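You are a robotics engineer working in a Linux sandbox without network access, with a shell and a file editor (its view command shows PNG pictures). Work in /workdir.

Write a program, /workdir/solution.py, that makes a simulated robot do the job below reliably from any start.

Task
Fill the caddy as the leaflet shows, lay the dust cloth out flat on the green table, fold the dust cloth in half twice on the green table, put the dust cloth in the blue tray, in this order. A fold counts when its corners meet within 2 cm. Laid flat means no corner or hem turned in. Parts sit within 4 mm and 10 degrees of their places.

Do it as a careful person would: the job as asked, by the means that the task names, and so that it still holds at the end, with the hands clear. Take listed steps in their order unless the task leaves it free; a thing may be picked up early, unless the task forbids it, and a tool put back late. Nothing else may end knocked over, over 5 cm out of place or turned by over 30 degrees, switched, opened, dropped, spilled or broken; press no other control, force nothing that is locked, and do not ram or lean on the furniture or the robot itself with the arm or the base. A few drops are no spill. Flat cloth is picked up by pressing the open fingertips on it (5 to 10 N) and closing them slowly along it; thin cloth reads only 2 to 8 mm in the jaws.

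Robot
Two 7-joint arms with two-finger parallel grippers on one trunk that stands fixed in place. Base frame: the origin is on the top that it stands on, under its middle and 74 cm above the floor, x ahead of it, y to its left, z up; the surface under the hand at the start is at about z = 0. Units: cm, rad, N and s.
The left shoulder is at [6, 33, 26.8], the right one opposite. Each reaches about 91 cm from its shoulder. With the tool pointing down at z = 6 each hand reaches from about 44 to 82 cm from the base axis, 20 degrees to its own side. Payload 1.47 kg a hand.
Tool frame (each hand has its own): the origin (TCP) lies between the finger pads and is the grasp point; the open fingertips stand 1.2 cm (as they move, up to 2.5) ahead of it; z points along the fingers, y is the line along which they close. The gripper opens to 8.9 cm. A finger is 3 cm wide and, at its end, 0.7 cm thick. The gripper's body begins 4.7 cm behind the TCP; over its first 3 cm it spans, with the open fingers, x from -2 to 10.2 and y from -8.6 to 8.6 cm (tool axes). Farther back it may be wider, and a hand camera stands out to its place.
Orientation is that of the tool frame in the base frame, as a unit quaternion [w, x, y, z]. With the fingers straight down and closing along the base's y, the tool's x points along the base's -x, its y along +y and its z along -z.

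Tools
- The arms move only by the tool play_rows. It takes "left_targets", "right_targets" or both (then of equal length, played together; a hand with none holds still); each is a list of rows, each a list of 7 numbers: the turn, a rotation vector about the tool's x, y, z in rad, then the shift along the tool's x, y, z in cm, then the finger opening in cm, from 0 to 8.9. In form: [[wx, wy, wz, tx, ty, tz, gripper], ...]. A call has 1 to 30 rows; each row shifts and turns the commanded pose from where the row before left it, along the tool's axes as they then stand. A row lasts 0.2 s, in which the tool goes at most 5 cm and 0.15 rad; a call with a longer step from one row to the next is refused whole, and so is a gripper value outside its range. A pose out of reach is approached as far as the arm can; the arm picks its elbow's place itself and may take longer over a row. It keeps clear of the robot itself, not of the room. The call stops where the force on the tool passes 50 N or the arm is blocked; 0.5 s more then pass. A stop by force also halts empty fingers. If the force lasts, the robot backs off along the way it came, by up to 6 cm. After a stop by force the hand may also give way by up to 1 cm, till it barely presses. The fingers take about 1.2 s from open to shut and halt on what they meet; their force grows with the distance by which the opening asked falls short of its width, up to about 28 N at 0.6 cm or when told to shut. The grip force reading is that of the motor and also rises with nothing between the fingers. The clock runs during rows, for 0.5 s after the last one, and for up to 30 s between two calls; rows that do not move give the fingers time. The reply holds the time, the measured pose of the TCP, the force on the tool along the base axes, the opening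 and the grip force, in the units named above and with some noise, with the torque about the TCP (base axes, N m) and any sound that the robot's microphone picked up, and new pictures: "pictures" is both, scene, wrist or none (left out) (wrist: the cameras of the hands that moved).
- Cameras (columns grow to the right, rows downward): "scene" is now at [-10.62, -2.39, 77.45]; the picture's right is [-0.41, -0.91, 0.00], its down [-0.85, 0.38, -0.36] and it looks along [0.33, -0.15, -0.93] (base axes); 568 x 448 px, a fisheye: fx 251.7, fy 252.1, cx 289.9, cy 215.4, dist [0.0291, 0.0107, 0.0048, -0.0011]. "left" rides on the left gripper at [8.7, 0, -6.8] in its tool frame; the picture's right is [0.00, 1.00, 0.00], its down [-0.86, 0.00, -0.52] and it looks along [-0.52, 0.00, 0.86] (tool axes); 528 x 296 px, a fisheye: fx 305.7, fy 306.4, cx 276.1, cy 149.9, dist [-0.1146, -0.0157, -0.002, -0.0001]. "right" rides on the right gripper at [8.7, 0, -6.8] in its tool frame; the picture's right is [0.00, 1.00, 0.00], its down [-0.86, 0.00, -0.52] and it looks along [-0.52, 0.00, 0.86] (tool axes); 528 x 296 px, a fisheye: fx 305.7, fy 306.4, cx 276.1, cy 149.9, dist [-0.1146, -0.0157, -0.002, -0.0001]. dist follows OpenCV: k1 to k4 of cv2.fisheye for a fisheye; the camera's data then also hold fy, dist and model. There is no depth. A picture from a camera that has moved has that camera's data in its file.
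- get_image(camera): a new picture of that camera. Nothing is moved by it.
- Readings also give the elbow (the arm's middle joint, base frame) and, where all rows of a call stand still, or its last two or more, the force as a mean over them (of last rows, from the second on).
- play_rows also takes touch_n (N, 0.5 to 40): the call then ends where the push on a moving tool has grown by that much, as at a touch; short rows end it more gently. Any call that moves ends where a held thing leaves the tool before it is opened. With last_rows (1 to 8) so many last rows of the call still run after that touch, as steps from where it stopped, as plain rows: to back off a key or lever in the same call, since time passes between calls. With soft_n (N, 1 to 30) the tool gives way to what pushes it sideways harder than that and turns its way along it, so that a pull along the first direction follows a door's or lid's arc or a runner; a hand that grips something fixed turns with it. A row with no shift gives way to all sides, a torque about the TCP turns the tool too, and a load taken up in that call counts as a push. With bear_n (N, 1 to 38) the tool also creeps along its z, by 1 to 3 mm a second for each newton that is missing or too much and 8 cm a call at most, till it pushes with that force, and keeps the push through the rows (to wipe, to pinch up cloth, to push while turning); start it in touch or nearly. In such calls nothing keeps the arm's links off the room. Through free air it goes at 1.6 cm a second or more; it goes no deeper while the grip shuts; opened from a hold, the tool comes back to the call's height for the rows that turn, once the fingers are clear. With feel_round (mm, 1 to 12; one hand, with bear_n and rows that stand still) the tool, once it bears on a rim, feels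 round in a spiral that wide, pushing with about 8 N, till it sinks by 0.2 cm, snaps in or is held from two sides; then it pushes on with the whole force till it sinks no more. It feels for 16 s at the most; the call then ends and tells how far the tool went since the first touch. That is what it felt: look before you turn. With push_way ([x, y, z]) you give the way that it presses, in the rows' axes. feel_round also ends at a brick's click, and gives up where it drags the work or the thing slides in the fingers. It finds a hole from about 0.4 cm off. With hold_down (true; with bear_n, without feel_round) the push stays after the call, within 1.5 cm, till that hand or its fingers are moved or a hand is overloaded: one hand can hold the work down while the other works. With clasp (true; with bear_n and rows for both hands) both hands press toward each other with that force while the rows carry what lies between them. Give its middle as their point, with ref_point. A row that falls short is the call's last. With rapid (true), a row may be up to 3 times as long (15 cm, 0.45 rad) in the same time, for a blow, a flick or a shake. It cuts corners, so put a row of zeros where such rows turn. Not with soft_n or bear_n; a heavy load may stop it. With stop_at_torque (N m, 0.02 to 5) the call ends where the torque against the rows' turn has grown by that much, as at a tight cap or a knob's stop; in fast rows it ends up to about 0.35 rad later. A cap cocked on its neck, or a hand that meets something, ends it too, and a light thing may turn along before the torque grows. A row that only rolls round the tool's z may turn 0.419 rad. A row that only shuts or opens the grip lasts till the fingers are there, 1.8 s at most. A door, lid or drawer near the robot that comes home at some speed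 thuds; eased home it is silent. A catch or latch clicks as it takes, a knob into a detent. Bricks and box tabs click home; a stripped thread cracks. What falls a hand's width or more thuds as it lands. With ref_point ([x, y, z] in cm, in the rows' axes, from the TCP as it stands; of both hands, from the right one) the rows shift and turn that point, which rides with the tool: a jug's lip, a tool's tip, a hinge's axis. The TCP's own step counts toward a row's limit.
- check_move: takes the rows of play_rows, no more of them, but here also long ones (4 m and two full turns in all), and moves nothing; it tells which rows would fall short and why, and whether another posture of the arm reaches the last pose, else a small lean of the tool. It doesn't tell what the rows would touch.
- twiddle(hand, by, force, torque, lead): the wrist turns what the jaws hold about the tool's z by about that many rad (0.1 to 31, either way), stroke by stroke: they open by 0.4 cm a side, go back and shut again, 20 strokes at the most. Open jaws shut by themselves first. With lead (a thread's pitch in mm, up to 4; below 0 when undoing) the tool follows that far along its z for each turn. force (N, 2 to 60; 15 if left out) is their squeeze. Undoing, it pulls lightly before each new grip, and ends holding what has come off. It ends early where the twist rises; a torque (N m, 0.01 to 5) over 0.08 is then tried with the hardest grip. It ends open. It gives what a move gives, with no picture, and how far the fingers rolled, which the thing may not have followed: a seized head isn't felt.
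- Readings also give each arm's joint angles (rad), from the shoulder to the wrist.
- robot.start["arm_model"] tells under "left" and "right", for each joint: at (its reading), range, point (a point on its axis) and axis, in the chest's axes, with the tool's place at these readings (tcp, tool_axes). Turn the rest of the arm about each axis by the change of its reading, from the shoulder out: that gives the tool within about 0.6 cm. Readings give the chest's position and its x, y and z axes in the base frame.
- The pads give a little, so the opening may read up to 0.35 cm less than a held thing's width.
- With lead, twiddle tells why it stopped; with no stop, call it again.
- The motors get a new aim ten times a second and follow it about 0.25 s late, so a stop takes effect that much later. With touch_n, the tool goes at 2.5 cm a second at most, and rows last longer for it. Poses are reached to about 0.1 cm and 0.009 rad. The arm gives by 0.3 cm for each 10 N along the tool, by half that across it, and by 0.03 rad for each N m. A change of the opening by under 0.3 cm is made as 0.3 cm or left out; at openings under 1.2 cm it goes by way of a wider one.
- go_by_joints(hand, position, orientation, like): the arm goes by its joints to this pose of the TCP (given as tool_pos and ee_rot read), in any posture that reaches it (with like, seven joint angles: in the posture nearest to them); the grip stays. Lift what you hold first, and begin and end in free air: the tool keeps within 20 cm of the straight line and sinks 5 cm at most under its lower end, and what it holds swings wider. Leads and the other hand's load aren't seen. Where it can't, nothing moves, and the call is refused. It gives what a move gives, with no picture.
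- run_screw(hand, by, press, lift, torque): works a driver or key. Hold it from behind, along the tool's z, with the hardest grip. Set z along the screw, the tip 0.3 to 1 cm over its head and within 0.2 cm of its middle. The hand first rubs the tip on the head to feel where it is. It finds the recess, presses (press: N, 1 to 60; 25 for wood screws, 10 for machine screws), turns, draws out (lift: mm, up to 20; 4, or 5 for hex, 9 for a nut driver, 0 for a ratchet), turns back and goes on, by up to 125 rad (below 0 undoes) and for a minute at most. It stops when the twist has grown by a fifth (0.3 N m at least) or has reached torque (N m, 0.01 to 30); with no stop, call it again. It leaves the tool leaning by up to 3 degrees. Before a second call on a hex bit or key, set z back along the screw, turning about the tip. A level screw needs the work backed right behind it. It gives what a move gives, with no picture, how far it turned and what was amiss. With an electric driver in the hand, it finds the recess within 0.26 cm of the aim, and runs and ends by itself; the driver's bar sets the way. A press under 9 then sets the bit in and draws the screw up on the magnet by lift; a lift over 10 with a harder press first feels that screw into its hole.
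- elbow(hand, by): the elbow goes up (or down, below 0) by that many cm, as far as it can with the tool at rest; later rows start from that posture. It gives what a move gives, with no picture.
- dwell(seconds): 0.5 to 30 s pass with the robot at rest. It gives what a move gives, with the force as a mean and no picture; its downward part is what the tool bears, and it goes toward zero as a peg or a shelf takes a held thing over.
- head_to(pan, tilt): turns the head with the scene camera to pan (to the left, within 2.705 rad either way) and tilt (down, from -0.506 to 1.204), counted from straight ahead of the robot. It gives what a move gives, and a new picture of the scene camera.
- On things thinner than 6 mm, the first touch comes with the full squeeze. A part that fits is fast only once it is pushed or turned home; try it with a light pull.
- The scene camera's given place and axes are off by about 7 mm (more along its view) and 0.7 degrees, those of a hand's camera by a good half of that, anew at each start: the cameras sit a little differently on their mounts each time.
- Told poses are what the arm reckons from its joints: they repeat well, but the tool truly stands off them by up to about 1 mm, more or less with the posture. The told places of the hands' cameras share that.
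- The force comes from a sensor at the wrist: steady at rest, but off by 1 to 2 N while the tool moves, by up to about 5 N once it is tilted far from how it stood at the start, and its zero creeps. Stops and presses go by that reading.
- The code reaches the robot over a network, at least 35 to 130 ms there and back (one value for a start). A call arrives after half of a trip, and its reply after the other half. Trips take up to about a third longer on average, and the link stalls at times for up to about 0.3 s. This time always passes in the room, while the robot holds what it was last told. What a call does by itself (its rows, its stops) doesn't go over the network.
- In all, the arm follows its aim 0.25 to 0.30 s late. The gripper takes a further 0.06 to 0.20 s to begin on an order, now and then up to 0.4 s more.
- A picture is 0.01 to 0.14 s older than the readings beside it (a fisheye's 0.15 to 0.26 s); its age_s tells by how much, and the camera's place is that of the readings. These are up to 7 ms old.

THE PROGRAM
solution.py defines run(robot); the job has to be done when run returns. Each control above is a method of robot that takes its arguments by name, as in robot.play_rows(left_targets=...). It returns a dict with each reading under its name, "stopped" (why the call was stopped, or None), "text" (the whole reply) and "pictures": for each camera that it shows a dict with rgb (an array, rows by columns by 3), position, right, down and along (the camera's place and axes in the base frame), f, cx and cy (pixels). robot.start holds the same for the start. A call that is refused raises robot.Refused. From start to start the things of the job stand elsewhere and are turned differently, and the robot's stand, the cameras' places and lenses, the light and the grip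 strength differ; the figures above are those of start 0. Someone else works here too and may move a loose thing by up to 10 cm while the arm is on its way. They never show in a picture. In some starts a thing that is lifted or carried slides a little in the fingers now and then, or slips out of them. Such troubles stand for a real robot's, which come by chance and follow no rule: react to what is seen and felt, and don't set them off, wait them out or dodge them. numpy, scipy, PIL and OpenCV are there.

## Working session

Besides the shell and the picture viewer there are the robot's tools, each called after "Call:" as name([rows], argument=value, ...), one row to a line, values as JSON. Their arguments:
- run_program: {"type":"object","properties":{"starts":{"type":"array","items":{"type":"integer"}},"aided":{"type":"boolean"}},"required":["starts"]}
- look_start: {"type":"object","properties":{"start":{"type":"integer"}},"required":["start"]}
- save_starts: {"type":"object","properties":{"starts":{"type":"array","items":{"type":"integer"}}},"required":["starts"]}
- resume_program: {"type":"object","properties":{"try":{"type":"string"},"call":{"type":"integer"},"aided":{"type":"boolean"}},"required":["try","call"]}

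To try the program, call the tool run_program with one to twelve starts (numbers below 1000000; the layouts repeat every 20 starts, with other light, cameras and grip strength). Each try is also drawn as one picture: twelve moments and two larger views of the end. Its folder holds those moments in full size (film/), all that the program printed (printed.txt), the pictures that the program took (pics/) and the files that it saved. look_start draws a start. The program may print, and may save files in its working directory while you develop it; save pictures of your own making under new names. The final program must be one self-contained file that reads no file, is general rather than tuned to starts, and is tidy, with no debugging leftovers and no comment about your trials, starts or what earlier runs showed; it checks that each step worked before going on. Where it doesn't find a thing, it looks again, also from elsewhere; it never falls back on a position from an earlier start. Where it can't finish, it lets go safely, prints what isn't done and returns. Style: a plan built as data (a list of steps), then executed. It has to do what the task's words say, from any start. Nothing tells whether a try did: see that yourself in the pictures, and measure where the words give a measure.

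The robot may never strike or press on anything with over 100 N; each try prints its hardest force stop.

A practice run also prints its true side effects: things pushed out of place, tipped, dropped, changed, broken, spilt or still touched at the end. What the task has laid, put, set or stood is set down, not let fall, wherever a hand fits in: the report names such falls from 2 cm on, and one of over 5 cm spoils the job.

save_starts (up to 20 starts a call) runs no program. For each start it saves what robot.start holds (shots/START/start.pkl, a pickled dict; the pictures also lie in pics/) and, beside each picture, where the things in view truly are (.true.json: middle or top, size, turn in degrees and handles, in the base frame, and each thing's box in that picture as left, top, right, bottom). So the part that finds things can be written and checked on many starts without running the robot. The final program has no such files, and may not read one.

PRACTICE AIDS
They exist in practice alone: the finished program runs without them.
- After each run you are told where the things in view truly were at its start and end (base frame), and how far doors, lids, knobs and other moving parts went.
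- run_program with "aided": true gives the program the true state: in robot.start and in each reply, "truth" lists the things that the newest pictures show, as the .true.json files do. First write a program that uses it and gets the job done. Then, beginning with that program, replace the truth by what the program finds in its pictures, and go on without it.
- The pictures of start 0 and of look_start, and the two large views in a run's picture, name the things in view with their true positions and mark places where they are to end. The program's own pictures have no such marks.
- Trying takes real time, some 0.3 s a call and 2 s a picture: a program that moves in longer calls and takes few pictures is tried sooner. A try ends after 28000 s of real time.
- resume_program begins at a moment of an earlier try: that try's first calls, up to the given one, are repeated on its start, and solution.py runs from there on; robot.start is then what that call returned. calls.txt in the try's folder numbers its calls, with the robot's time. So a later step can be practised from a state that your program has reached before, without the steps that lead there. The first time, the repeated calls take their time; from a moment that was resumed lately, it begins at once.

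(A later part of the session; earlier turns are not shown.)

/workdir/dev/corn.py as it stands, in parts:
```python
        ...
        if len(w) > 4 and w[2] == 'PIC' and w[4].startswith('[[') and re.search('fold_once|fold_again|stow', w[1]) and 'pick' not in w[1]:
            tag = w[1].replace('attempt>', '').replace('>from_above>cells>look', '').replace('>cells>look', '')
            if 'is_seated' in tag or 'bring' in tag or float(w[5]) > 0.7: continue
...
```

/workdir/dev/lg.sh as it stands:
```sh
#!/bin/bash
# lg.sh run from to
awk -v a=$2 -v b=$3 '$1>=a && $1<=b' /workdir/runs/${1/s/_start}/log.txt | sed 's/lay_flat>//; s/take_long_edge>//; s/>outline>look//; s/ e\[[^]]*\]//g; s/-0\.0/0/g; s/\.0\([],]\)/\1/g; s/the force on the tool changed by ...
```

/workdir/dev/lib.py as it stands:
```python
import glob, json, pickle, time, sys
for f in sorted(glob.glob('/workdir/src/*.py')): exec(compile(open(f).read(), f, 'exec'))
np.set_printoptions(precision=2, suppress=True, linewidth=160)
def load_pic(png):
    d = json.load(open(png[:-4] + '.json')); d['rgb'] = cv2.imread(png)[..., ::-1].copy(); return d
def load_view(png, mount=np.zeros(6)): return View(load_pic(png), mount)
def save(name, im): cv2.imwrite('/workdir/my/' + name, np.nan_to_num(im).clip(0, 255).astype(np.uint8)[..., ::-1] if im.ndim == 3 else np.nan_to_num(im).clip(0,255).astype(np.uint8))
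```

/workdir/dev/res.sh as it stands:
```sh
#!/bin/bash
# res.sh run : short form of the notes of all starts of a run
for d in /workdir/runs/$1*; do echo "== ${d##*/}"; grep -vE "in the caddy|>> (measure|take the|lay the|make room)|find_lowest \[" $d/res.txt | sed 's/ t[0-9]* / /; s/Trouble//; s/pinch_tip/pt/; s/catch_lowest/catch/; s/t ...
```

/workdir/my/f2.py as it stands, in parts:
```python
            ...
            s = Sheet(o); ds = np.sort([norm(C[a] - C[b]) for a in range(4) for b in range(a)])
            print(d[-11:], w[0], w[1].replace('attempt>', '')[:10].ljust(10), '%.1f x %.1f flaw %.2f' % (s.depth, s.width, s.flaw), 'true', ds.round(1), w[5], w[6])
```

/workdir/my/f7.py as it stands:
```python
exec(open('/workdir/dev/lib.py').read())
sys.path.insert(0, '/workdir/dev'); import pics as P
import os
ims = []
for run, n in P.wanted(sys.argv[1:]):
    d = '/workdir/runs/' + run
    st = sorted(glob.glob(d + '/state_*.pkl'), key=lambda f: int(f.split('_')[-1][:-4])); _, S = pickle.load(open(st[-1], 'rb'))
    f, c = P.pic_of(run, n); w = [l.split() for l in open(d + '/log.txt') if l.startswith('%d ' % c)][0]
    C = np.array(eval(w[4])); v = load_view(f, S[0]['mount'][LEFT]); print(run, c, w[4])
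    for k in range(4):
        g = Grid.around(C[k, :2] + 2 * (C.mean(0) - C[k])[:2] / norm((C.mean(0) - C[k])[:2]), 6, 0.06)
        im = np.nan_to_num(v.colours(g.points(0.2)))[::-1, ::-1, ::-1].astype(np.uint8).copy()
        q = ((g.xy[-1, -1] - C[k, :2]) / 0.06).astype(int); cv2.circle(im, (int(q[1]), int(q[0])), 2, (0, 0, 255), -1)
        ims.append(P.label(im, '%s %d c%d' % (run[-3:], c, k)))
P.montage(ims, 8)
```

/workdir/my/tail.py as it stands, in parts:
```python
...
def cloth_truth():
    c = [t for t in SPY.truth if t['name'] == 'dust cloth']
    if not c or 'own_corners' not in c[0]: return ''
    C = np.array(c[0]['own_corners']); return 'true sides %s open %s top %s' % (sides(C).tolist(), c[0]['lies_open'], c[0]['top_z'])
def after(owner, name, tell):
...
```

```bash
cd /workdir && dev/res.sh 064 | grep -v GRIP | cut -c1-330; python3 my/f7.py 064s106:176,241,300 2>&1 | tail -4
```

```text
== 064_start101
n26 find_edges 54.0 41.8 home [26.1  8.9 77. ] | n67 pt R ok w 0.44 | n81 catch L w 0.32 | n102 catch R w 0.44 | n104 stretch ok 45.6 w [0.28, 0.44] | n125 catch L w 0.32 | n127 stretch ok 42.7 w [0.32, 0.44] | n143 lowest? z22 | n156 catch R w 0.2 | n158 stretch ok 49.7 w [0.32, 0.2] | n167 covered NO | n172 pt R ok w 0.28 | n1
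n182 M NO mid [34.3 -7.6] way 5.4 28.3 x 44.1 flaw 1.8 T [27.9, 25.5, 45.4, 39.8, 48.3, 52.1] open 0.9 top 2.0
n191 pt L ok w 0.24 | n197 pt R ok w 0.28 | n199 stretch ok 38.0 w [0.24, 0.28] | 
n215 M ok mid [36.7 -7.6] way -0.3 31.0 x 44.8 flaw 0.7 T [30.7, 31.2, 44.3, 44.9, 54.4, 54.2] open 1.0 top 0.9
n215 >> fold the cloth in half
n218 M ok mid [36.7 -7.6] way -0.3 31.0 x 44.9 flaw 0.6 T [30.7, 31.2, 44.3, 44.9, 54.4, 54.2] open 1.0 top 0.9
n230 M ok mid [36.9 -4.6] way 0.1 31.1 x 22.0 flaw 0.7 T [30.3, 31.3, 1.2, 0.4, 31.3, 30.3] open 0.52 top 1.2
n230 >> fold the cloth in half again
n241 grip_at_edge [0.32, 0.32] | n246 free_end [50.1 -0.2] -0.4 | 
n251 M ok mid [42.6 -0.2] way 0.1 15.1 x 21.9 flaw 0.4 T [1.4, 0.7, 1.3, 0.7, 0.3, 1.4] open 0.26 top 2.0
n251 >> put the cloth in the tray
n282 M ok mid [43.5  0.4] way 3.2 15.1 x 21.9 flaw 0.6 T [1.6, 0.3, 1.4, 0.2, 0.3, 1.7] open 0.26 top 1.7
n314 M ok mid [42.8 -0.2] way 2.0 15.1 x 21.9 flaw 0.5 T [1.6, 0.2, 1.3, 0.2, 0.4, 1.5] open 0.26 top 1.7
n339 M ok mid [43.1  0.1] way 1.9 15.1 x 21.8 flaw 0.4 T [1.9, 1.3, 1.1, 0.2, 1.4, 1.9] open 0.26 top 1.6
n364 M ok mid [42.6 -0.1] way 0.1 15.1 x 21.9 flaw 0.4 T [1.6, 0.5, 1.3, 0.2, 0.6, 1.6] open 0.26 top 1.5
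n389 grip_at_edge [0.44, 0.52] | 
n397 M ok mid [32.7 28.4] way 0.8 21.6 x 14.6 flaw 0.3 T [1.6, 0.5, 1.3, 0.2, 0.6, 1.7] open 0.26 top 2.2
n397 >> slide the tray back to its place
== 064_start104
n29 find_edges 54.0 41.9 home [27.  10.3 77. ] | n70 pt R ok w 0.32 | n84 catch L w 0.28 | n103 catch R w 0.21 | n105 stretch ok 52.0 w [0.28, 0.21] | n113 covered ok | n131 catch R w 0.21 | n133 stretch ok 52.0 w [0.28, 0.21] | n157 catch L w 0.23 | n159 stretch ok 52.0 w [0.23, 0.21] | n168 covered NO | n173 pt R ok w 0.23 | n
n182 M NO mid [ 30.7 -13.2] way 28.4 20.6 x 44.4 flaw 7.1 T [27.9, 25.7, 41.4, 39.6, 53.0, 17.7] open 0.62 top 4.3
n184 !! ('the cloth has not come open') @ lay_flat>lay_outward
n220 lowest? z32 | n233 catch L w 0.23 | n252 catch R w 0.16 | n254 stretch ok 52.0 w [0.21, 0.16] | n262 covered NO | n267 pt L ok w 0.28 | n269 stretch ok 40.9 w [0.28, 0.16] | 
n277 M NO mid [35.9 -5.7] way -1.9 30.2 x 43.9 flaw 1.8 T [29.9, 30.8, 44.9, 42.2, 54.7, 51.4] open 0.96 top 1.5
n286 pt L ok w 0.21 | n292 pt R ok w 0.23 | n294 stretch ok 38.8 w [0.16, 0.23] | 
n311 M ok mid [36.5 -7.1] way 0.8 30.8 x 44.7 flaw 0.7 T [30.9, 31.1, 44.4, 44.5, 54.9, 53.5] open 1.0 top 0.9
n311 >> fold the cloth in half
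n314 M ok mid [36.6 -6.9] way 0.7 30.9 x 44.8 flaw 0.7 T [30.9, 31.1, 44.4, 44.5, 54.9, 53.5] open 1.0 top 0.9
n326 M ok mid [37.1 -4.4] way -0.3 31.1 x 22.0 flaw 0.6 T [30.6, 31.3, 1.5, 0.7, 31.7, 30.2] open 0.52 top 1.5
n326 >> fold the cloth in half again
n337 grip_at_edge [0.32, 0.32] | n342 free_end [50.2 -0.5] -0.5 | 
n347 M ok mid [42.9 -0.5] way 0.6 15.0 x 22.0 flaw 0.4 T [2.1, 0.5, 1.6, 0.8, 0.8, 1.4] open 0.26 top 1.9
n347 >> put the cloth in the tray
n377 M ok mid [43.  0.] way 1.2 15.0 x 21.9 flaw 0.4 T [1.7, 0.6, 1.5, 0.3, 0.4, 1.7] open 0.26 top 1.9
n407 M ok mid [42.6 -0.1] way 3.1 15.0 x 21.9 flaw 0.5 T [1.7, 0.7, 1.5, 0.5, 0.3, 1.7] open 0.26 top 1.8
n430 M ok mid [44.3  0.3] way -5.5 15.1 x 22.0 flaw 0.3 T [2.5, 1.4, 1.0, 0.5, 1.6, 2.3] open 0.27 top 2.3
n452 M ok mid [42.3 -0. ] way 0.3 15.1 x 21.9 flaw 0.3 T [1.7, 0.5, 1.1, 0.5, 0.8, 1.6] open 0.27 top 1.6
n476 grip_at_edge [0.44, 0.53] | 
n484 M ok mid [32.8 28.4] way 1.6 21.6 x 14.6 flaw 0.4 T [1.9, 0.7, 1.2, 0.7, 1.1, 1.8] open 0.26 top 2.1
n484 >> slide the tray back to its place
== 064_start106
n25 find_edges 49.0 46.7 home [26.4 14.4 95.3] | n67 pt R ok w 0.21 | n77 lowest? z7 | n90 catch L w 0.15 | n109 catch R w 0.21 | n111 stretch ok 51.8 w [0.15, 0.21] | n120 covered NO | n132 pt R ok w 0.21 | n134 stretch ok 40.5 w [0.15, 0.21] | 
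n142 M NO mid [28.5 -9.1] way 2.7 30.2 x 43.9 flaw 2.3 T [26.8, 30.2, 45.3, 44.3, 52.2, 54.0] open 0.96 top 2.8
n151 pt L ok w 0.24 | n152 pt R NO w 5.55 | n158 pt R ok w 0.24 | n160 stretch ok 41.0 w [0.21, 0.24] | 
n176 M NO mid [31.7 -6.2] way -0.2 31.0 x 44.7 flaw 1.1 T [31.3, 29.8, 44.8, 43.2, 54.9, 52.2] open 1.0 top 1.0
n184 pt L ok w 0.24 | n190 pt R ok w 0.24 | n192 stretch ok 39.1 w [0.24, 0.24] | 
n208 M NO mid [31.5 -6.2] way 0.8 31.2 x 45.0 flaw 1.2 T [31.3, 29.7, 44.5, 43.7, 54.9, 52.2] open 1.0 top 1.0
n217 pt L ok w 0.24 | n223 pt R ok w 0.24 | n225 stretch ok 39.1 w [0.24, 0.24] | 
n241 M NO mid [31.8 -6.3] way 0.1 31.1 x 44.9 flaw 1.3 T [31.3, 29.7, 44.6, 43.7, 55.1, 52.3] open 1.0 top 1.0
n241 !! ('the cloth does not lie flat') @ lay_flat
n277 lowest? z32 | n290 catch L w 0.33 | n310 catch R w 0.21 | n312 stretch ok 51.8 w [0.33, 0.21] | n321 covered NO | n327 pt R ok w 0.24 | n329 stretch ok 38.5 w [0.33, 0.24] | 
n337 M NO mid [30.1 -8.1] way 3.9 27.9 x 43.3 flaw 2.6 T [20.6, 26.4, 41.4, 45.3, 47.5, 50.7] open 0.86 top 3.4
n346 pt L ok w 0.24 | n352 pt R ok w 0.27 | n354 stretch ok 37.5 w [0.24, 0.27] | 
n371 M NO mid [30.8 -6.7] way 3.8 30.9 x 44.7 flaw 1.4 T [27.9, 31.1, 42.7, 44.4, 53.8, 51.3] open 1.0 top 1.1
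n380 pt L ok w 0.24 | n386 pt R ok w 0.33 | n388 stretch ok 37.0 w [0.24, 0.27] | 
n405 M NO mid [32.2 -6.5] way 0.3 31.1 x 44.7 flaw 1.1 T [29.7, 31.1, 42.9, 44.2, 54.2, 52.1] open 1.0 top 0.8
n414 pt L ok w 0.24 | n420 pt R ok w 0.27 | n422 stretch ok 37.1 w [0.24, 0.24] | 
n439 M ok mid [31.8 -6.4] way 0.2 31.1 x 44.8 flaw 1.0 T [29.7, 31.1, 43.0, 44.5, 54.3, 52.2] open 1.0 top 0.8
n439 >> fold the cloth in half
n442 M ok mid [31.8 -6.4] way 0.3 31.2 x 44.8 flaw 1.0 T [29.7, 31.1, 43.0, 44.5, 54.3, 52.2] open 1.0 top 0.8
n454 M ok mid [32.  -4.6] way -0.1 31.1 x 22.1 flaw 0.5 T [29.8, 30.7, 2.0, 0.4, 30.9, 29.7] open 0.5 top 1.2
n454 >> fold the cloth in half again
n465 grip_at_edge [0.33, 0.36] | n470 free_end [45.6 -0.5] -0.9 | 
n476 M ok mid [38.1 -0.5] way 0.3 15.3 x 22.1 flaw 0.5 T [2.1, 1.8, 1.8, 0.5, 1.3, 2.5] open 0.27 top 1.9
n476 >> put the cloth in the tray
n508 M ok mid [37.5 -0.1] way 0.6 15.2 x 22.0 flaw 0.5 T [0.2, 0.7, 1.1, 0.9, 1.2, 1.0] open 0.25 top 1.7
n537 M ok mid [37.7 -0. ] way 1.5 15.3 x 22.0 flaw 0.4 T [0.2, 0.8, 1.0, 0.9, 1.2, 0.9] open 0.26 top 1.6
n561 M ok mid [38.2  0.1] way -0.8 15.3 x 22.1 flaw 0.5 T [0.2, 1.0, 1.0, 0.8, 1.1, 0.9] open 0.27 top 1.5
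n583 M ok mid [37.5  0.1] way -1.8 15.3 x 21.9 flaw 0.5 T [0.2, 0.8, 1.0, 0.7, 1.1, 0.8] open 0.27 top 1.5
n617 grip_at_edge [0.45, 0.72] | 
n625 M ok mid [32.9 28.4] way 1.1 21.6 x 14.9 flaw 0.7 T [0.3, 1.0, 1.3, 0.8, 1.4, 1.0] open 0.27 top 1.9
n625 >> slide the tray back to its place
== 064_start107
n25 find_edges 54.1 51.7 home [28.5  8.5 87.5] | n67 pt R ok w 0.32 | n94 catch L w 0.2 | n116 catch R w 0.2 | n118 stretch ok 51.9 w [0.2, 0.2] | n127 covered ok | n145 catch R w 0.16 | n147 stretch ok 52.0 w [0.2, 0.16] | n156 covered NO | n161 pt L ok w 0.24 | n163 stretch ok 40.2 w [0.24, 0.12] | 
n171 M NO mid [36.9 -2. ] way 4.2 30.4 x 44.2 flaw 2.5 T [30.9, 27.5, 40.3, 45.5, 48.7, 54.7] open 0.97 top 1.9
n180 pt L ok w 0.24 | n193 pt R ok w 0.76 | n194 stretch NO 40.2 w [0.24, 0.0] | 
n194 !! ('the hands do not hold a long edge of the cloth') @ lay_flat>lay_outward
n236 catch L w 0.16 | n257 catch R w 0.2 | n259 stretch ok 51.9 w [0.16, 0.2] | n267 covered NO | n272 pt R ok w 0.28 | n274 stretch ok 38.5 w [0.2, 0.28] | 
n282 M NO mid [34.1 -8.3] way -6.8 25.4 x 38.6 flaw 11.6 T [26.7, 27.4, 41.1, 32.2, 14.4, 51.9] open 0.58 top 3.4
n284 !! ('the cloth has not come open') @ lay_flat>lay_outward
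n325 catch L w 0.2 | n346 catch R w 0.2 | n348 stretch ok 52.0 w [0.2, 0.2] | n356 covered ok | n375 catch R w 0.2 | n377 stretch ok 51.9 w [0.2, 0.2] | n386 covered NO | n391 pt L ok w 0.32 | n393 stretch ok 41.9 w [0.32, 0.2] | 
n401 M NO mid [35.  -2.7] way -1.8 30.6 x 44.5 flaw 2.3 T [30.2, 29.4, 45.1, 42.9, 54.6, 51.6] open 0.98 top 1.6
n410 pt L ok w 0.24 | n416 pt R ok w 0.24 | n418 stretch ok 37.9 w [0.24, 0.24] | 
n434 M ok mid [36.7 -4.4] way 1.0 31.0 x 44.9 flaw 0.6 T [31.0, 31.2, 44.6, 44.7, 54.9, 53.9] open 1.0 top 0.8
n434 >> fold the cloth in half
n437 M ok mid [36.7 -4.4] way 1.0 31.0 x 45.0 flaw 0.6 T [31.0, 31.2, 44.6, 44.7, 54.9, 53.9] open 1.0 top 0.8
n449 M ok mid [37.4 -4.4] way 1.0 31.3 x 22.1 flaw 0.7 T [30.9, 31.4, 1.0, 0.8, 31.8, 30.5] open 0.53 top 1.0
n449 >> fold the cloth in half again
n460 grip_at_edge [0.28, 0.32] | n465 free_end [50.6 -0.7] -0.7 | 
n471 M ok mid [43.5 -0.7] way 0.8 15.1 x 22.1 flaw 0.5 T [1.0, 0.5, 1.0, 0.4, 0.6, 0.7] open 0.26 top 1.9
n471 >> put the cloth in the tray
n503 M ok mid [43.7 -0.4] way 6.6 15.1 x 22.1 flaw 0.6 T [1.4, 0.3, 1.0, 0.7, 0.5, 0.9] open 0.26 top 1.7
n535 M ok mid [42.9 -0.1] way 2.0 15.1 x 22.0 flaw 0.5 T [0.9, 0.1, 0.9, 0.4, 0.5, 0.9] open 0.26 top 1.6
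n557 M ok mid [43.9  0.3] way -5.4 15.1 x 22.1 flaw 0.4 T [1.0, 0.2, 0.9, 0.3, 0.5, 0.9] open 0.27 top 1.4
n579 M ok mid [42.6 -0. ] way -1.2 15.1 x 22.0 flaw 0.3 T [1.0, 0.3, 1.0, 0.2, 0.5, 1.0] open 0.27 top 1.4
n605 grip_at_edge [0.48, 0.48] | 
n613 M ok mid [33.3 28.1] way 0.9 21.6 x 14.5 flaw 0.2 T [1.1, 0.3, 0.9, 0.4, 0.7, 1.0] open 0.27 top 2.2
n613 >> slide the tray back to its place
== 064_start110
n26 find_edges 54.0 51.8 home [26.6 12.  88.1] | n68 pt R ok w 0.29 | n82 catch L w 0.22 | n102 catch R w 0.25 | n104 stretch ok 51.7 w [0.22, 0.25] | n114 covered NO | n119 pt R ok w 0.25 | n121 stretch ok 39.3 w [0.22, 0.25] | 
n129 M NO mid [35.2 -2.6] way 1.4 30.2 x 44.3 flaw 2.7 T [26.8, 30.6, 45.6, 39.6, 47.7, 54.5] open 0.97 top 2.1
n138 pt L ok w 0.25 | n144 pt R ok w 0.25 | n146 stretch ok 37.8 w [0.25, 0.25] | 
n163 M ok mid [35.4  0.9] way 4.6 30.9 x 44.8 flaw 0.6 T [30.9, 31.0, 44.7, 44.3, 54.1, 54.3] open 1.0 top 1.8
n163 >> fold the cloth in half
n166 M ok mid [35.5  0.9] way 4.6 31.0 x 44.9 flaw 0.6 T [30.9, 31.0, 44.7, 44.3, 54.1, 54.3] open 1.0 top 1.8
n177 M ok mid [37.2 -4.2] way 1.0 31.0 x 22.1 flaw 0.6 T [30.9, 31.4, 0.6, 0.4, 31.2, 31.1] open 0.52 top 0.9
n177 >> fold the cloth in half again
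n188 grip_at_edge [0.32, 0.29] | n193 free_end [50.3 -0.9] -1.0 | 
n199 M ok mid [42.6 -0.8] way -0.1 15.2 x 22.1 flaw 0.3 T [0.8, 0.4, 0.5, 0.5, 0.5, 0.4] open 0.26 top 1.7
n199 >> put the cloth in the tray
n231 M ok mid [43.2 -0. ] way -2.6 15.0 x 22.1 flaw 0.6 T [1.0, 0.4, 0.7, 0.2, 0.4, 1.1] open 0.27 top 1.6
n262 M ok mid [42.4 -0. ] way 0.6 15.0 x 22.1 flaw 0.4 T [0.6, 0.5, 0.4, 0.4, 0.3, 0.8] open 0.27 top 1.5
n287 M ok mid [43.1 -0.3] way -0.6 15.1 x 22.0 flaw 0.4 T [0.9, 0.4, 0.4, 0.6, 0.7, 0.7] open 0.27 top 1.4
n309 M ok mid [42.3 -0.1] way 0.5 14.9 x 22.1 flaw 0.3 T [0.8, 0.2, 0.3, 0.4, 0.6, 0.5] open 0.28 top 1.5
n344 grip_at_edge [0.43, 0.47] | 
n352 M ok mid [32.6 28.4] way 0.7 21.7 x 14.5 flaw 0.3 T [1.0, 0.4, 0.4, 0.8, 0.8, 0.8] open 0.26 top 2.1
n352 >> slide the tray back to its place
== 064_start116
n26 find_edges 54.0 51.8 home [25.4 12.3 79.6] | n68 pt R ok w 0.32 | n82 catch L w 0.23 | n102 catch R w 0.16 | n104 stretch ok 52.1 w [0.16, 0.16] | n114 covered NO | n119 pt R ok w 0.21 | n121 stretch ok 42.9 w [0.16, 0.16] | 
n129 M ok mid [36.2  0.4] way 3.7 30.6 x 44.2 flaw 0.7 T [30.6, 30.4, 45.8, 44.5, 54.0, 54.9] open 0.99 top 0.9
n129 >> fold the cloth in half
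n132 M ok mid [36.3  0.3] way 3.8 30.6 x 44.2 flaw 0.8 T [30.6, 30.4, 45.8, 44.5, 54.0, 54.9] open 0.99 top 0.9
n144 M ok mid [37.1 -4.4] way 0.8 30.8 x 21.9 flaw 0.3 T [31.0, 31.6, 0.7, 0.3, 31.3, 31.3] open 0.52 top 0.8
n144 >> fold the cloth in half again
n155 grip_at_edge [0.28, 0.28] | n160 free_end [50.1 -0.2] -0.5 | 
n167 M ok mid [42.6 -0. ] way 0.1 15.5 x 22.0 flaw 0.3 T [0.8, 0.9, 0.4, 0.2, 0.9, 0.7] open 0.26 top 1.8
n167 >> put the cloth in the tray
n200 M ok mid [42.5  0.3] way 3.3 15.0 x 22.0 flaw 0.2 T [0.7, 0.3, 0.6, 0.2, 0.5, 0.6] open 0.26 top 1.6
n229 M ok mid [42.8  0.1] way -1.5 15.0 x 22.0 flaw 0.2 T [0.7, 0.3, 0.6, 0.2, 0.4, 0.7] open 0.26 top 1.5
n253 M ok mid [45.3 -0. ] way 0.5 15.1 x 21.9 flaw 0.3 T [0.7, 0.2, 0.6, 0.2, 0.2, 0.5] open 0.27 top 1.8
n277 M ok mid [43.2  0.2] way -2.1 15.0 x 21.9 flaw 0.2 T [0.9, 0.2, 0.6, 0.2, 0.3, 0.7] open 0.26 top 1.6
n317 grip_at_edge [1.47, 0.48] | 
n325 M ok mid [32.6 27.9] way 0.8 21.6 x 14.4 flaw 0.4 T [1.3, 0.3, 1.1, 0.2, 0.3, 1.4] open 0.27 top 2.1
n325 >> slide the tray back to its place
064_start106 176 [[15.8,-28.7,0.1],[47.1,-28.6,0.1],[47.4,16.2,0.1],[17.6,14.5,0.1]]
064_start106 241 [[16.1,-29.2,0.1],[47.4,-28.5,0.1],[47.4,16.1,0.1],[17.7,14.5,0.1]]
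064_start106 300 [[34.7,-14.3,45.8],[30.5,-5.7,69.1],[31.3,-8.7,26.7],[33.0,-2.3,17.7]]
```

```bash
cd /workdir && grep PIC runs/064_start106/log.txt | awk '$1>=140 && $1<=460' | sed 's/attempt>//; s/lay_flat>//; s/>from_above>cells>look//; s/>cells>look//; s/take_long_edge>//' | grep -vE "find_lowest" | cut -c1-200
```

```text
142 is_flat PIC left [[17.2,-31.7,0.3],[44.0,-31.1,0.1],[42.0,14.2,0.1],[11.9,12.3,0.1]] 0.96 2.8
144 lay_outward>overview PIC scene [[17.2,-31.7,0.3],[44.0,-31.1,0.1],[42.0,14.2,0.1],[11.9,12.3,0.1]] 0.96 2.8
145 lay_outward>overview PIC scene [[17.2,-31.7,0.3],[44.0,-31.1,0.1],[42.0,14.2,0.1],[11.9,12.3,0.1]] 0.96 2.8
148 lay_outward>pinch_tip>look_at_tip PIC left [[17.2,-31.7,0.3],[44.0,-31.1,0.1],[42.0,14.2,0.1],[11.9,12.3,0.1]] 0.96 2.8
152 lay_outward>overview PIC scene [[15.9,-30.6,0.7],[45.3,-29.6,0.1],[40.4,11.8,0.0],[13.1,13.7,0.1]] 0.96 1.5
153 lay_outward>overview PIC scene [[15.9,-30.6,0.7],[45.3,-29.6,0.1],[40.4,11.8,0.0],[13.1,13.7,0.1]] 0.96 1.5
155 lay_outward>pinch_tip>look_at_tip PIC right [[15.9,-30.6,0.7],[45.3,-29.6,0.1],[40.4,11.8,0.0],[13.1,13.7,0.1]] 0.96 1.5
167 smooth PIC left [[23.9,-30.2,0.1],[49.6,-29.3,-5.4],[49.0,14.3,-5.7],[25.5,13.1,0.1]] 0.85 0.5
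176 is_flat PIC left [[15.8,-28.7,0.1],[47.1,-28.6,0.1],[47.4,16.2,0.1],[17.6,14.5,0.1]] 1.0 1.0
178 lay_outward>overview PIC scene [[15.8,-28.7,0.1],[47.1,-28.6,0.1],[47.4,16.2,0.1],[17.6,14.5,0.1]] 1.0 1.0
179 lay_outward>overview PIC scene [[15.8,-28.7,0.1],[47.1,-28.6,0.1],[47.4,16.2,0.1],[17.6,14.5,0.1]] 1.0 1.0
181 lay_outward>pinch_tip>look_at_tip PIC left [[15.8,-28.7,0.1],[47.1,-28.6,0.1],[47.4,16.2,0.1],[17.6,14.5,0.1]] 1.0 1.0
185 lay_outward>overview PIC scene [[17.0,-26.6,0.1],[47.9,-26.9,0.1],[45.6,14.1,0.0],[20.1,16.6,0.1]] 0.97 2.7
187 lay_outward>pinch_tip>look_at_tip PIC right [[17.0,-26.6,0.1],[47.9,-26.9,0.1],[45.6,14.1,0.0],[20.1,16.6,0.1]] 0.97 2.7
199 smooth PIC left [[23.5,-27.4,0.2],[49.1,-27.9,-5.4],[49.0,15.3,-7.5],[27.5,16.0,0.1]] 0.83 0.7
208 is_flat PIC left [[16.1,-29.2,0.1],[47.4,-28.2,0.1],[46.9,16.3,0.1],[17.3,14.5,0.1]] 1.0 1.0
210 lay_outward>overview PIC scene [[16.1,-29.2,0.1],[47.4,-28.2,0.1],[46.9,16.3,0.1],[17.3,14.5,0.1]] 1.0 1.0
211 lay_outward>overview PIC scene [[16.1,-29.2,0.1],[47.4,-28.2,0.1],[46.9,16.3,0.1],[17.3,14.5,0.1]] 1.0 1.0
214 lay_outward>pinch_tip>look_at_tip PIC left [[16.1,-29.2,0.1],[47.4,-28.2,0.1],[46.9,16.3,0.1],[17.3,14.5,0.1]] 1.0 1.0
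218 lay_outward>overview PIC scene [[17.2,-26.9,0.1],[48.2,-26.7,0.1],[45.1,14.2,0.0],[19.6,16.6,0.1]] 0.98 2.3
220 lay_outward>pinch_tip>look_at_tip PIC right [[17.2,-26.9,0.1],[48.2,-26.7,0.1],[45.1,14.2,0.0],[19.6,16.6,0.1]] 0.98 2.3
232 smooth PIC left [[23.7,-27.9,0.1],[49.3,-28.0,-5.4],[49.2,15.4,-7.5],[27.2,15.6,0.1]] 0.83 0.6
241 is_flat PIC left [[16.1,-29.2,0.1],[47.4,-28.5,0.1],[47.4,16.1,0.1],[17.7,14.5,0.1]] 1.0 1.0
252 make_room>locate>look PIC left [[16.1,-29.2,0.1],[47.4,-28.5,0.1],[47.4,16.1,0.1],[17.7,14.5,0.1]] 1.0 1.0
254 make_room>overview PIC scene [[16.1,-29.2,0.1],[47.4,-28.5,0.1],[47.4,16.1,0.1],[17.7,14.5,0.1]] 1.0 1.0
257 make_room>slide_aside>slide>locate>look PIC left [[16.1,-29.2,0.1],[47.4,-28.5,0.1],[47.4,16.1,0.1],[17.7,14.5,0.1]] 1.0 1.0
259 take_up>overview PIC scene [[16.1,-29.2,0.1],[47.4,-28.5,0.1],[47.4,16.1,0.1],[17.7,14.5,0.1]] 1.0 1.0
262 take_up PIC right [[16.1,-29.2,0.1],[47.4,-28.5,0.1],[47.4,16.1,0.1],[17.7,14.5,0.1]] 1.0 1.0
316 change_over>overview PIC scene [[32.7,3.6,0.1],[44.0,20.3,7.8],[22.0,-15.6,0.1],[44.0,-34.9,4.4]] 0.48 8.7
321 change_over>look_at_tip PIC right [[32.2,4.4,0.1],[42.0,15.3,8.8],[22.0,-14.8,0.1],[49.0,-31.0,0.1]] 0.57 9.7
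324 change_over>pinch_tip>look_at_tip PIC right [[32.2,4.4,0.1],[42.0,15.3,8.8],[22.0,-14.8,0.1],[49.0,-31.0,0.1]] 0.57 9.7
337 is_flat PIC left [[39.7,15.6,0.5],[19.2,14.1,0.1],[19.2,-27.3,0.1],[45.5,-29.3,0.1]] 0.86 3.4
339 lay_outward>overview PIC scene [[39.7,15.6,0.5],[19.2,14.1,0.1],[19.2,-27.3,0.1],[45.5,-29.3,0.1]] 0.86 3.4
340 lay_outward>overview PIC scene [[39.7,15.6,0.5],[19.2,14.1,0.1],[19.2,-27.3,0.1],[45.5,-29.3,0.1]] 0.86 3.4
343 lay_outward>pinch_tip>look_at_tip PIC left [[39.7,15.6,0.5],[19.2,14.1,0.1],[19.2,-27.3,0.1],[45.5,-29.3,0.1]] 0.86 3.4
347 lay_outward>overview PIC scene [[38.6,13.0,0.0],[17.9,15.2,0.1],[19.3,-27.3,0.1],[46.5,-27.6,0.1]] 0.87 2.5
349 lay_outward>pinch_tip>look_at_tip PIC right [[38.6,13.0,0.0],[17.9,15.2,0.1],[19.3,-27.3,0.1],[46.5,-27.6,0.1]] 0.87 2.5
362 smooth PIC left [[49.6,14.4,-7.3],[28.9,14.5,0.1],[24.5,-27.8,0.1],[51.1,-28.4,-2.9]] 0.81 1.8
371 is_flat PIC left [[44.4,16.3,0.7],[16.7,13.0,0.1],[16.5,-29.7,0.1],[47.6,-28.0,0.1]] 1.0 1.1
373 lay_outward>overview PIC scene [[44.4,16.3,0.7],[16.7,13.0,0.1],[16.5,-29.7,0.1],[47.6,-28.0,0.1]] 1.0 1.1
374 lay_outward>overview PIC scene [[44.4,16.3,0.7],[16.7,13.0,0.1],[16.5,-29.7,0.1],[47.6,-28.0,0.1]] 1.0 1.1
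377 lay_outward>pinch_tip>look_at_tip PIC left [[44.4,16.3,0.7],[16.7,13.0,0.1],[16.5,-29.7,0.1],[47.6,-28.0,0.1]] 1.0 1.1
381 lay_outward>overview PIC scene [[42.7,14.1,0.0],[18.3,14.4,0.1],[17.4,-27.9,0.1],[48.1,-26.5,0.1]] 0.96 2.4
383 lay_outward>pinch_tip>look_at_tip PIC right [[42.7,14.1,0.0],[18.3,14.4,0.1],[17.4,-27.9,0.1],[48.1,-26.5,0.1]] 0.96 2.4
396 smooth PIC left [[49.2,14.5,-7.4],[27.1,13.6,0.1],[25.8,-29.4,0.1],[51.5,-28.0,-4.1]] 0.77 1.9
405 is_flat PIC left [[47.4,15.6,0.3],[17.7,14.1,0.1],[16.4,-28.8,0.1],[47.5,-28.6,0.1]] 1.0 0.8
407 lay_outward>overview PIC scene [[47.4,15.6,0.3],[17.7,14.1,0.1],[16.4,-28.8,0.1],[47.5,-28.6,0.1]] 1.0 0.8
408 lay_outward>overview PIC scene [[47.4,15.6,0.3],[17.7,14.1,0.1],[16.4,-28.8,0.1],[47.5,-28.6,0.1]] 1.0 0.8
411 lay_outward>pinch_tip>look_at_tip PIC left [[47.4,15.6,0.3],[17.7,14.1,0.1],[16.4,-28.8,0.1],[47.5,-28.6,0.1]] 1.0 0.8
415 lay_outward>overview PIC scene [[45.5,13.6,0.0],[20.1,16.0,0.1],[17.4,-26.7,0.1],[47.9,-27.3,0.1]] 0.95 2.5
417 lay_outward>pinch_tip>look_at_tip PIC right [[45.5,13.6,0.0],[20.1,16.0,0.1],[17.4,-26.7,0.1],[47.9,-27.3,0.1]] 0.95 2.5
430 smooth PIC left [[49.0,14.8,-7.4],[27.2,13.5,0.1],[25.8,-29.4,0.1],[51.6,-28.0,-4.3]] 0.77 1.9
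439 is_flat PIC left [[47.2,15.9,0.7],[17.5,14.3,0.1],[16.2,-28.7,0.1],[47.3,-28.6,0.1]] 1.0 0.8
442 fold_once>inspect PIC left [[47.2,15.9,0.7],[17.5,14.3,0.1],[16.2,-28.7,0.1],[47.3,-28.6,0.1]] 1.0 0.8
454 fold_once>inspect PIC left [[47.6,-15.3,0.1],[17.8,-13.8,0.3],[16.7,-15.5,0.2],[47.4,-15.6,0.2]] 0.5 1.2
```

```bash
cd /workdir && grep -H "measures" runs/0[4-6]*/res.txt | grep -E " x 4[3-5]\.[0-9] flaw (0|1)\." | grep -E "open (1.0|0.99)" | sed 's/runs\///; s/\/res.txt:/ /; s/ t[0-9]* measures//; s/mid \[[^]]*\] way [^ ]*//; s/true sides//' | awk '{k=$1 $10 $11 $12 $13; if(k!=p)print; p=k}' | cut -c1-140; python3 my/f7.py 064s106:167,199,362,396 | cut -c1-100
```

```text
051_start0 n232 True  30.9 x 44.5 flaw 0.6  [31.1, 31.2, 44.5, 44.3, 54.1, 54.3] open 1.0 top 0.8
051_start7 n164 False  30.9 x 44.8 flaw 1.6  [31.4, 31.0, 44.5, 45.1, 54.8, 54.5] open 1.0 top 1.1
051_start7 n196 False  31.0 x 44.9 flaw 1.4  [31.3, 31.0, 44.6, 45.2, 54.8, 54.5] open 1.0 top 1.1
051_start7 n228 False  31.0 x 44.8 flaw 1.8  [31.5, 31.4, 44.6, 45.2, 55.2, 54.5] open 1.0 top 1.1
052_start14 n271 True  30.9 x 44.7 flaw 0.5  [31.5, 31.3, 44.6, 44.9, 54.7, 54.6] open 1.0 top 0.9
052_start16 n285 False  30.9 x 44.7 flaw 1.0  [31.1, 30.9, 44.1, 44.7, 54.7, 53.6] open 1.0 top 0.9
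052_start16 n318 False  31.0 x 44.7 flaw 1.0  [31.2, 30.9, 44.4, 44.0, 54.8, 53.3] open 1.0 top 1.3
052_start3 n261 True  30.8 x 44.7 flaw 0.6  [31.0, 31.1, 44.4, 44.7, 54.0, 54.6] open 1.0 top 0.8
052_start9 n171 True  31.1 x 45.0 flaw 0.6  [31.2, 31.4, 45.0, 45.3, 55.0, 54.9] open 1.0 top 0.8
052_start9 n305 True  30.8 x 44.9 flaw 0.6  [31.1, 31.2, 44.6, 44.9, 54.7, 54.4] open 1.0 top 1.0
053_start21 n266 True  31.0 x 45.1 flaw 0.6  [31.2, 31.3, 44.9, 44.9, 55.1, 54.3] open 1.0 top 0.7
053_start28 n276 True  30.8 x 44.7 flaw 0.6  [31.2, 31.5, 44.5, 44.6, 54.3, 54.6] open 1.0 top 0.8
053_start28 n716 True  31.1 x 44.7 flaw 0.5  [31.4, 31.3, 44.5, 44.5, 54.5, 54.3] open 1.0 top 0.8
053_start36 n251 True  30.9 x 44.9 flaw 0.6  [31.4, 31.4, 44.5, 45.0, 55.0, 54.3] open 1.0 top 0.8
058_start33 n285 True  31.0 x 44.5 flaw 0.7  [31.4, 31.2, 44.5, 45.0, 54.7, 54.5] open 1.0 top 0.9
058_start33 n579 True  30.9 x 44.5 flaw 0.6  [31.2, 31.2, 44.6, 44.2, 54.1, 54.4] open 1.0 top 0.9
058_start40 n333 True  31.0 x 44.7 flaw 0.5  [31.2, 31.3, 44.7, 44.9, 54.6, 54.7] open 1.0 top 1.1
058_start42 n321 True  31.0 x 44.7 flaw 0.6  [31.1, 31.2, 44.7, 44.7, 54.3, 54.7] open 1.0 top 0.8
058_start49 n364 True  30.9 x 44.7 flaw 0.6  [31.0, 31.0, 44.5, 44.7, 54.0, 54.6] open 1.0 top 0.7
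058_start76 n262 True  31.1 x 44.9 flaw 0.5  [31.3, 31.3, 44.7, 45.3, 54.8, 54.8] open 1.0 top 0.6
061_start81 n261 True  30.9 x 44.7 flaw 0.6  [31.1, 31.4, 44.6, 44.8, 54.4, 54.7] open 0.99 top 0.8
061_start84 n245 True  31.0 x 44.8 flaw 0.6  [31.2, 31.2, 44.5, 45.1, 54.5, 54.7] open 1.0 top 0.8
061_start87 n237 True  31.0 x 44.5 flaw 0.7  [31.0, 31.1, 44.2, 44.2, 54.0, 54.1] open 1.0 top 1.0
061_start90 n237 True  31.0 x 44.9 flaw 0.5  [31.2, 30.9, 44.8, 44.5, 54.5, 54.3] open 1.0 top 1.7
064_start101 n215 True  31.0 x 44.8 flaw 0.7  [30.7, 31.2, 44.3, 44.9, 54.4, 54.2] open 1.0 top 0.9
064_start104 n311 True  30.8 x 44.7 flaw 0.7  [30.9, 31.1, 44.4, 44.5, 54.9, 53.5] open 1.0 top 0.9
064_start106 n176 False  31.0 x 44.7 flaw 1.1  [31.3, 29.8, 44.8, 43.2, 54.9, 52.2] open 1.0 top 1.0
064_start106 n208 False  31.2 x 45.0 flaw 1.2  [31.3, 29.7, 44.5, 43.7, 54.9, 52.2] open 1.0 top 1.0
064_start106 n241 False  31.1 x 44.9 flaw 1.3  [31.3, 29.7, 44.6, 43.7, 55.1, 52.3] open 1.0 top 1.0
064_start106 n371 False  30.9 x 44.7 flaw 1.4  [27.9, 31.1, 42.7, 44.4, 53.8, 51.3] open 1.0 top 1.1
064_start106 n405 False  31.1 x 44.7 flaw 1.1  [29.7, 31.1, 42.9, 44.2, 54.2, 52.1] open 1.0 top 0.8
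064_start106 n439 True  31.1 x 44.8 flaw 1.0  [29.7, 31.1, 43.0, 44.5, 54.3, 52.2] open 1.0 top 0.8
064_start107 n434 True  31.0 x 44.9 flaw 0.6  [31.0, 31.2, 44.6, 44.7, 54.9, 53.9] open 1.0 top 0.8
064_start110 n163 True  30.9 x 44.8 flaw 0.6  [30.9, 31.0, 44.7, 44.3, 54.1, 54.3] open 1.0 top 1.8
064_start116 n129 True  30.6 x 44.2 flaw 0.7  [30.6, 30.4, 45.8, 44.5, 54.0, 54.9] open 0.99 top 0.9
064_start106 167 [[23.9,-30.2,0.1],[49.6,-29.3,-5.4],[49.0,14.3,-5.7],[25.5,13.1,0.1]]
064_start106 199 [[23.5,-27.4,0.2],[49.1,-27.9,-5.4],[49.0,15.3,-7.5],[27.5,16.0,0.1]]
064_start106 362 [[49.6,14.4,-7.3],[28.9,14.5,0.1],[24.5,-27.8,0.1],[51.1,-28.4,-2.9]]
064_start106 396 [[49.2,14.5,-7.4],[27.1,13.6,0.1],[25.8,-29.4,0.1],[51.5,-28.0,-4.1]]
```

View /workdir/my/a.png

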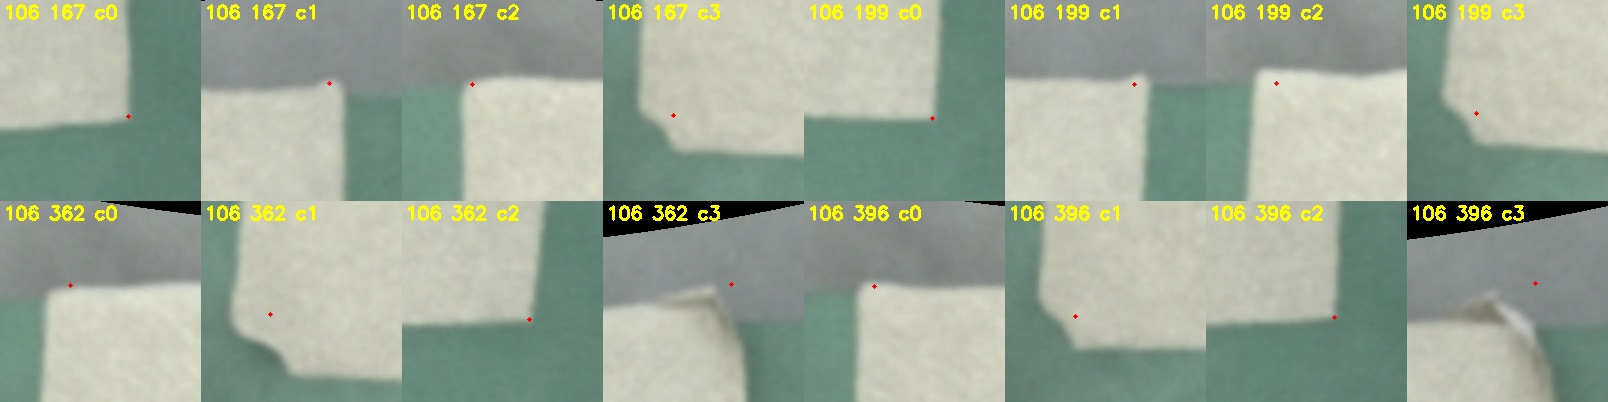

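```bash
cd /workdir && python3 dev/pics.py 1.4 2 064s106:142,337,176,371 | cut -c1-100; dev/lg.sh 064s106 133 176 200
```

```text
133 attempt>stretch t248 l[40,6.7,34.5,269.8,-0.2,0.3] F[0,-0.1,-0.6] w0.15 r[39.8,-21.2,34.5,134.7,0.5,-0.1] F[-0.2,0,-0.3] w0.21 
134 attempt>stretch t252 l[40,13.1,34.5,270.3,0.2,-0.2] F[0,-0.5,-0.3] w0.15 r[39.9,-27.4,34.5,135,-0.1,0] F[-0.2,0.4,-0.2] w0.21  TOUCH 
135 attempt>lay_inward t256 l[55,12.6,11.5,270,-0.2,0.2] F[0.4,-0.4,-0.8] w0.15 r[55,-26.8,11.5,135.1,0.1,0.1] F[0.3,0.4,-0.4] w0.21 
136 attempt>lay_inward t261 l[19,12.7,3.3,257.4,0,0] F[0.6,-0.8,1.2] w0.15 r[19.7,-26.7,3.2,135.3,-16.5,-7.8] F[0.2,0.5,1] w0.21 
137 attempt>lay_inward>let_go>fingers t262 l[19,12.7,3.3,257,0,0] F[0.2,-0.3,0.2] w5.55 r[19.7,-26.6,3.2,135.1,-16.2,-7.6] F[-0.5,0,1.8] w5.55 
138 attempt>lay_inward>let_go t263 l[18.9,12.7,14,256.9,0.1,-0.3] F[0.3,-0.1,-0.6] w5.55 r[19.7,-26.7,13.9,135,-16,-7.4] F[-0.3,0.5,-0.2] w5.55 
139 attempt>is_flat>aside t266 r[30.1,-47.9,32.1,155.3,-0.5,-0.2] F[0,0.1,0.1] w5.55 
140 attempt>is_flat>from_above>mind_elbows t267 r[30.1,-47.8,32.1,155.2,-0.6,-0.5] F[-0.2,0.1,0.1] w5.55  right hand out of reach, approached as far as the arm can: row 1
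141 attempt>is_flat>from_above t271 l[28.2,-7.2,47,180.2,20.9,-0.1] F[0.2,-0.4,-0.4] w8.85 
142 attempt>is_flat>from_above>cells>look PIC left [[17.2,-31.7,0.3],[44,-31.1,0.1],[42,14.2,0.1],[11.9,12.3,0.1]] 0.96 2.8
143 attempt>lay_outward>aside t274 l[29.9,42.1,30.1,195.1,0.1,0.2] F[0.2,-0.1,-0.2] w8.85 r[30,-48,31.9,155,0,0.1] F[-0.1,0.2,0.1] w5.55 
144 attempt>lay_outward>overview>cells>look PIC scene [[17.2,-31.7,0.3],[44,-31.1,0.1],[42,14.2,0.1],[11.9,12.3,0.1]] 0.96 2.8
145 attempt>lay_outward>overview>cells>look PIC scene [[17.2,-31.7,0.3],[44,-31.1,0.1],[42,14.2,0.1],[11.9,12.3,0.1]] 0.96 2.8
146 attempt>lay_outward>pinch_tip>look_at_tip>mind_elbows t276 l[29.9,42,30.1,195.1,0,0.3] F[0.2,-0.1,-0.4] w8.85  left hand out of reach, approached as far as the arm can: row 1
147 attempt>lay_outward>pinch_tip>look_at_tip t279 l[39.5,11.1,13.2,135.2,0.1,-0.3] F[0.2,-0.2,-0.1] w5.55 
148 attempt>lay_outward>pinch_tip>look_at_tip>cells>look PIC left [[17.2,-31.7,0.3],[44,-31.1,0.1],[42,14.2,0.1],[11.9,12.3,0.1]] 0.96 2.8
149 attempt>lay_outward>pinch_tip>squeeze t281 l[39.7,11.4,6.5,140.3,-0.1,-0.1] F[0.4,-0.2,-0.8] w5.55 
150 attempt>lay_outward>pinch_tip>squeeze t283 l[39.8,11.3,3.2,140.3,0.3,-0.1] F[-0.1,-0.1,-0.3] w5.55 
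151 attempt>lay_outward>pinch_tip>squeeze t287 l[40,11.2,2.6,140.3,0.5,0.1] F[-0.2,-0.2,7] w0.24 
152 attempt>lay_outward>overview>cells>look PIC scene [[15.9,-30.6,0.7],[45.3,-29.6,0.1],[40.4,11.8,0],[13.1,13.7,0.1]] 0.96 1.5
153 attempt>lay_outward>overview>cells>look PIC scene [[15.9,-30.6,0.7],[45.3,-29.6,0.1],[40.4,11.8,0],[13.1,13.7,0.1]] 0.96 1.5
154 attempt>lay_outward>pinch_tip>look_at_tip t290 r[42.6,-26.6,13.1,225.1,0.1,-0.1] F[-0.3,0,0] w5.55 
155 attempt>lay_outward>pinch_tip>look_at_tip>cells>look PIC right [[15.9,-30.6,0.7],[45.3,-29.6,0.1],[40.4,11.8,0],[13.1,13.7,0.1]] 0.96 1.5
156 attempt>lay_outward>pinch_tip>squeeze t292 r[42.3,-27.1,6.5,232.3,-0.1,-0.1] F[0.2,0.2,-0.2] w5.55 
157 attempt>lay_outward>pinch_tip>squeeze t294 r[42.4,-27.1,3.2,232.8,-0.1,-0.1] F[0.1,0.1,-0.3] w5.55 
158 attempt>lay_outward>pinch_tip>squeeze t298 r[42.6,-26.9,2.6,232.7,0.5,0.4] F[-0.9,1.1,7] w0.24 
159 attempt>lay_outward>stretch t301 l[40,6.9,34.2,135.3,-0.3,-0.1] F[0.3,-0.2,-0.5] w0.21 r[40,-21.2,34.2,225.3,-0.5,0] F[-0.1,0.2,-0.1] w0.24 
160 attempt>lay_outward>stretch t305 l[40,13.3,34.5,134.8,-0.3,0.2] F[0,-2.2,-0.6] w0.21 r[39.9,-27.7,34.5,224.9,0.1,-0.3] F[-0.2,2,-0.2] w0.24  TOUCH 
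161 attempt>lay_outward t308 l[18.1,12.9,35,135,0,0.3] F[-0.2,-0.5,-0.5] w0.21 r[18.8,-26.8,34.9,225.1,-18.3,-8.8] F[-0.7,0.4,-0.1] w0.24 
162 attempt>lay_outward t314 l[51.6,12.7,4,135,0.2,-0.2] F[0.1,-0.2,-0.2] w0.12 r[51.6,-27.2,4.1,225.2,0.2,0.1] F[-0.2,0.3,0] w0.24 
163 attempt>lay_outward>let_go>fingers t315 l[51.6,12.7,4,135,0.2,-0.2] F[0.1,-0.1,-0.2] w5.55 r[51.6,-27.1,4.1,225.2,0.2,0.1] F[-0.2,0.2,0] w5.55 
164 attempt>lay_outward>let_go t316 l[51.5,12.7,14,135,0.2,-0.2] F[-0.1,-0.2,-0.5] w5.55 r[51.5,-27.1,14,225.2,0.3,0.1] F[-0.4,0.1,0.1] w5.55 
165 attempt>smooth t318 r[44,-34,25.9,179.9,0.2,0.1] F[-0.2,0.2,-0.3] w5.55 
166 attempt>smooth>from_above t322 l[28.5,-7.2,47.1,180.3,21.2,0.1] F[0.2,-0.3,-0.4] w8.88 
167 attempt>smooth>from_above>cells>look PIC left [[23.9,-30.2,0.1],[49.6,-29.3,-5.4],[49,14.3,-5.7],[25.5,13.1,0.1]] 0.85 0.5
168 attempt>smooth t324 l[25.9,10.9,18.6,134.6,-0.4,-0.1] F[-0.1,-0.2,-0.8] w8.88 
169 attempt>smooth>drag t328 l[25.9,10.9,5,135.1,-0.1,0.1] F[0,0.1,-0.1] w0.0 r[26.3,-27.6,5.1,224.7,-5.5,-1.5] F[0,-0.1,-0.2] w0.0 
170 attempt>smooth>drag t329 l[26,10.8,3.2,135.1,0,0.1] F[0.1,0,0] w0.0 r[26.5,-27.8,3.2,225.1,-5,-1.4] F[-0.3,0.1,0.3] w0.0 
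171 attempt>smooth>drag t330 l[26,10.8,2.6,135.1,0,0.1] F[0.2,-0.1,-0.2] w0.0 r[26.4,-27.7,2.7,225.1,-5,-1.4] F[-0.2,0.1,0.2] w0.0 
172 attempt>smooth>drag t334 l[18.1,12.1,2.6,135.2,0.4,-0.2] F[1.3,-0.6,3.9] w0.0 r[18.9,-26.1,2.9,225,-16.8,-8.7] F[0.1,-0.8,3.1] w0.0 
173 attempt>smooth>drag t336 l[18,12.3,13.8,135.2,0.2,-0.1] F[0.1,0,-0.2] w0.0 r[18.8,-26.1,14,225,-16.9,-8.6] F[-0.3,0.2,-0.2] w0.0 
174 attempt>is_flat>aside t339 r[30.2,-47.9,32,154.9,-0.4,-0.3] F[0.1,0.3,-0.2] w0.0 
175 attempt>is_flat>from_above t341 l[27.9,-7.2,47.1,180.1,20.9,-0.2] F[0.1,-0.4,-0.5] w8.88 
176 attempt>is_flat>from_above>cells>look PIC left [[15.8,-28.7,0.1],[47.1,-28.6,0.1],[47.4,16.2,0.1],[17.6,14.5,0.1]] 1.0 1.0
```

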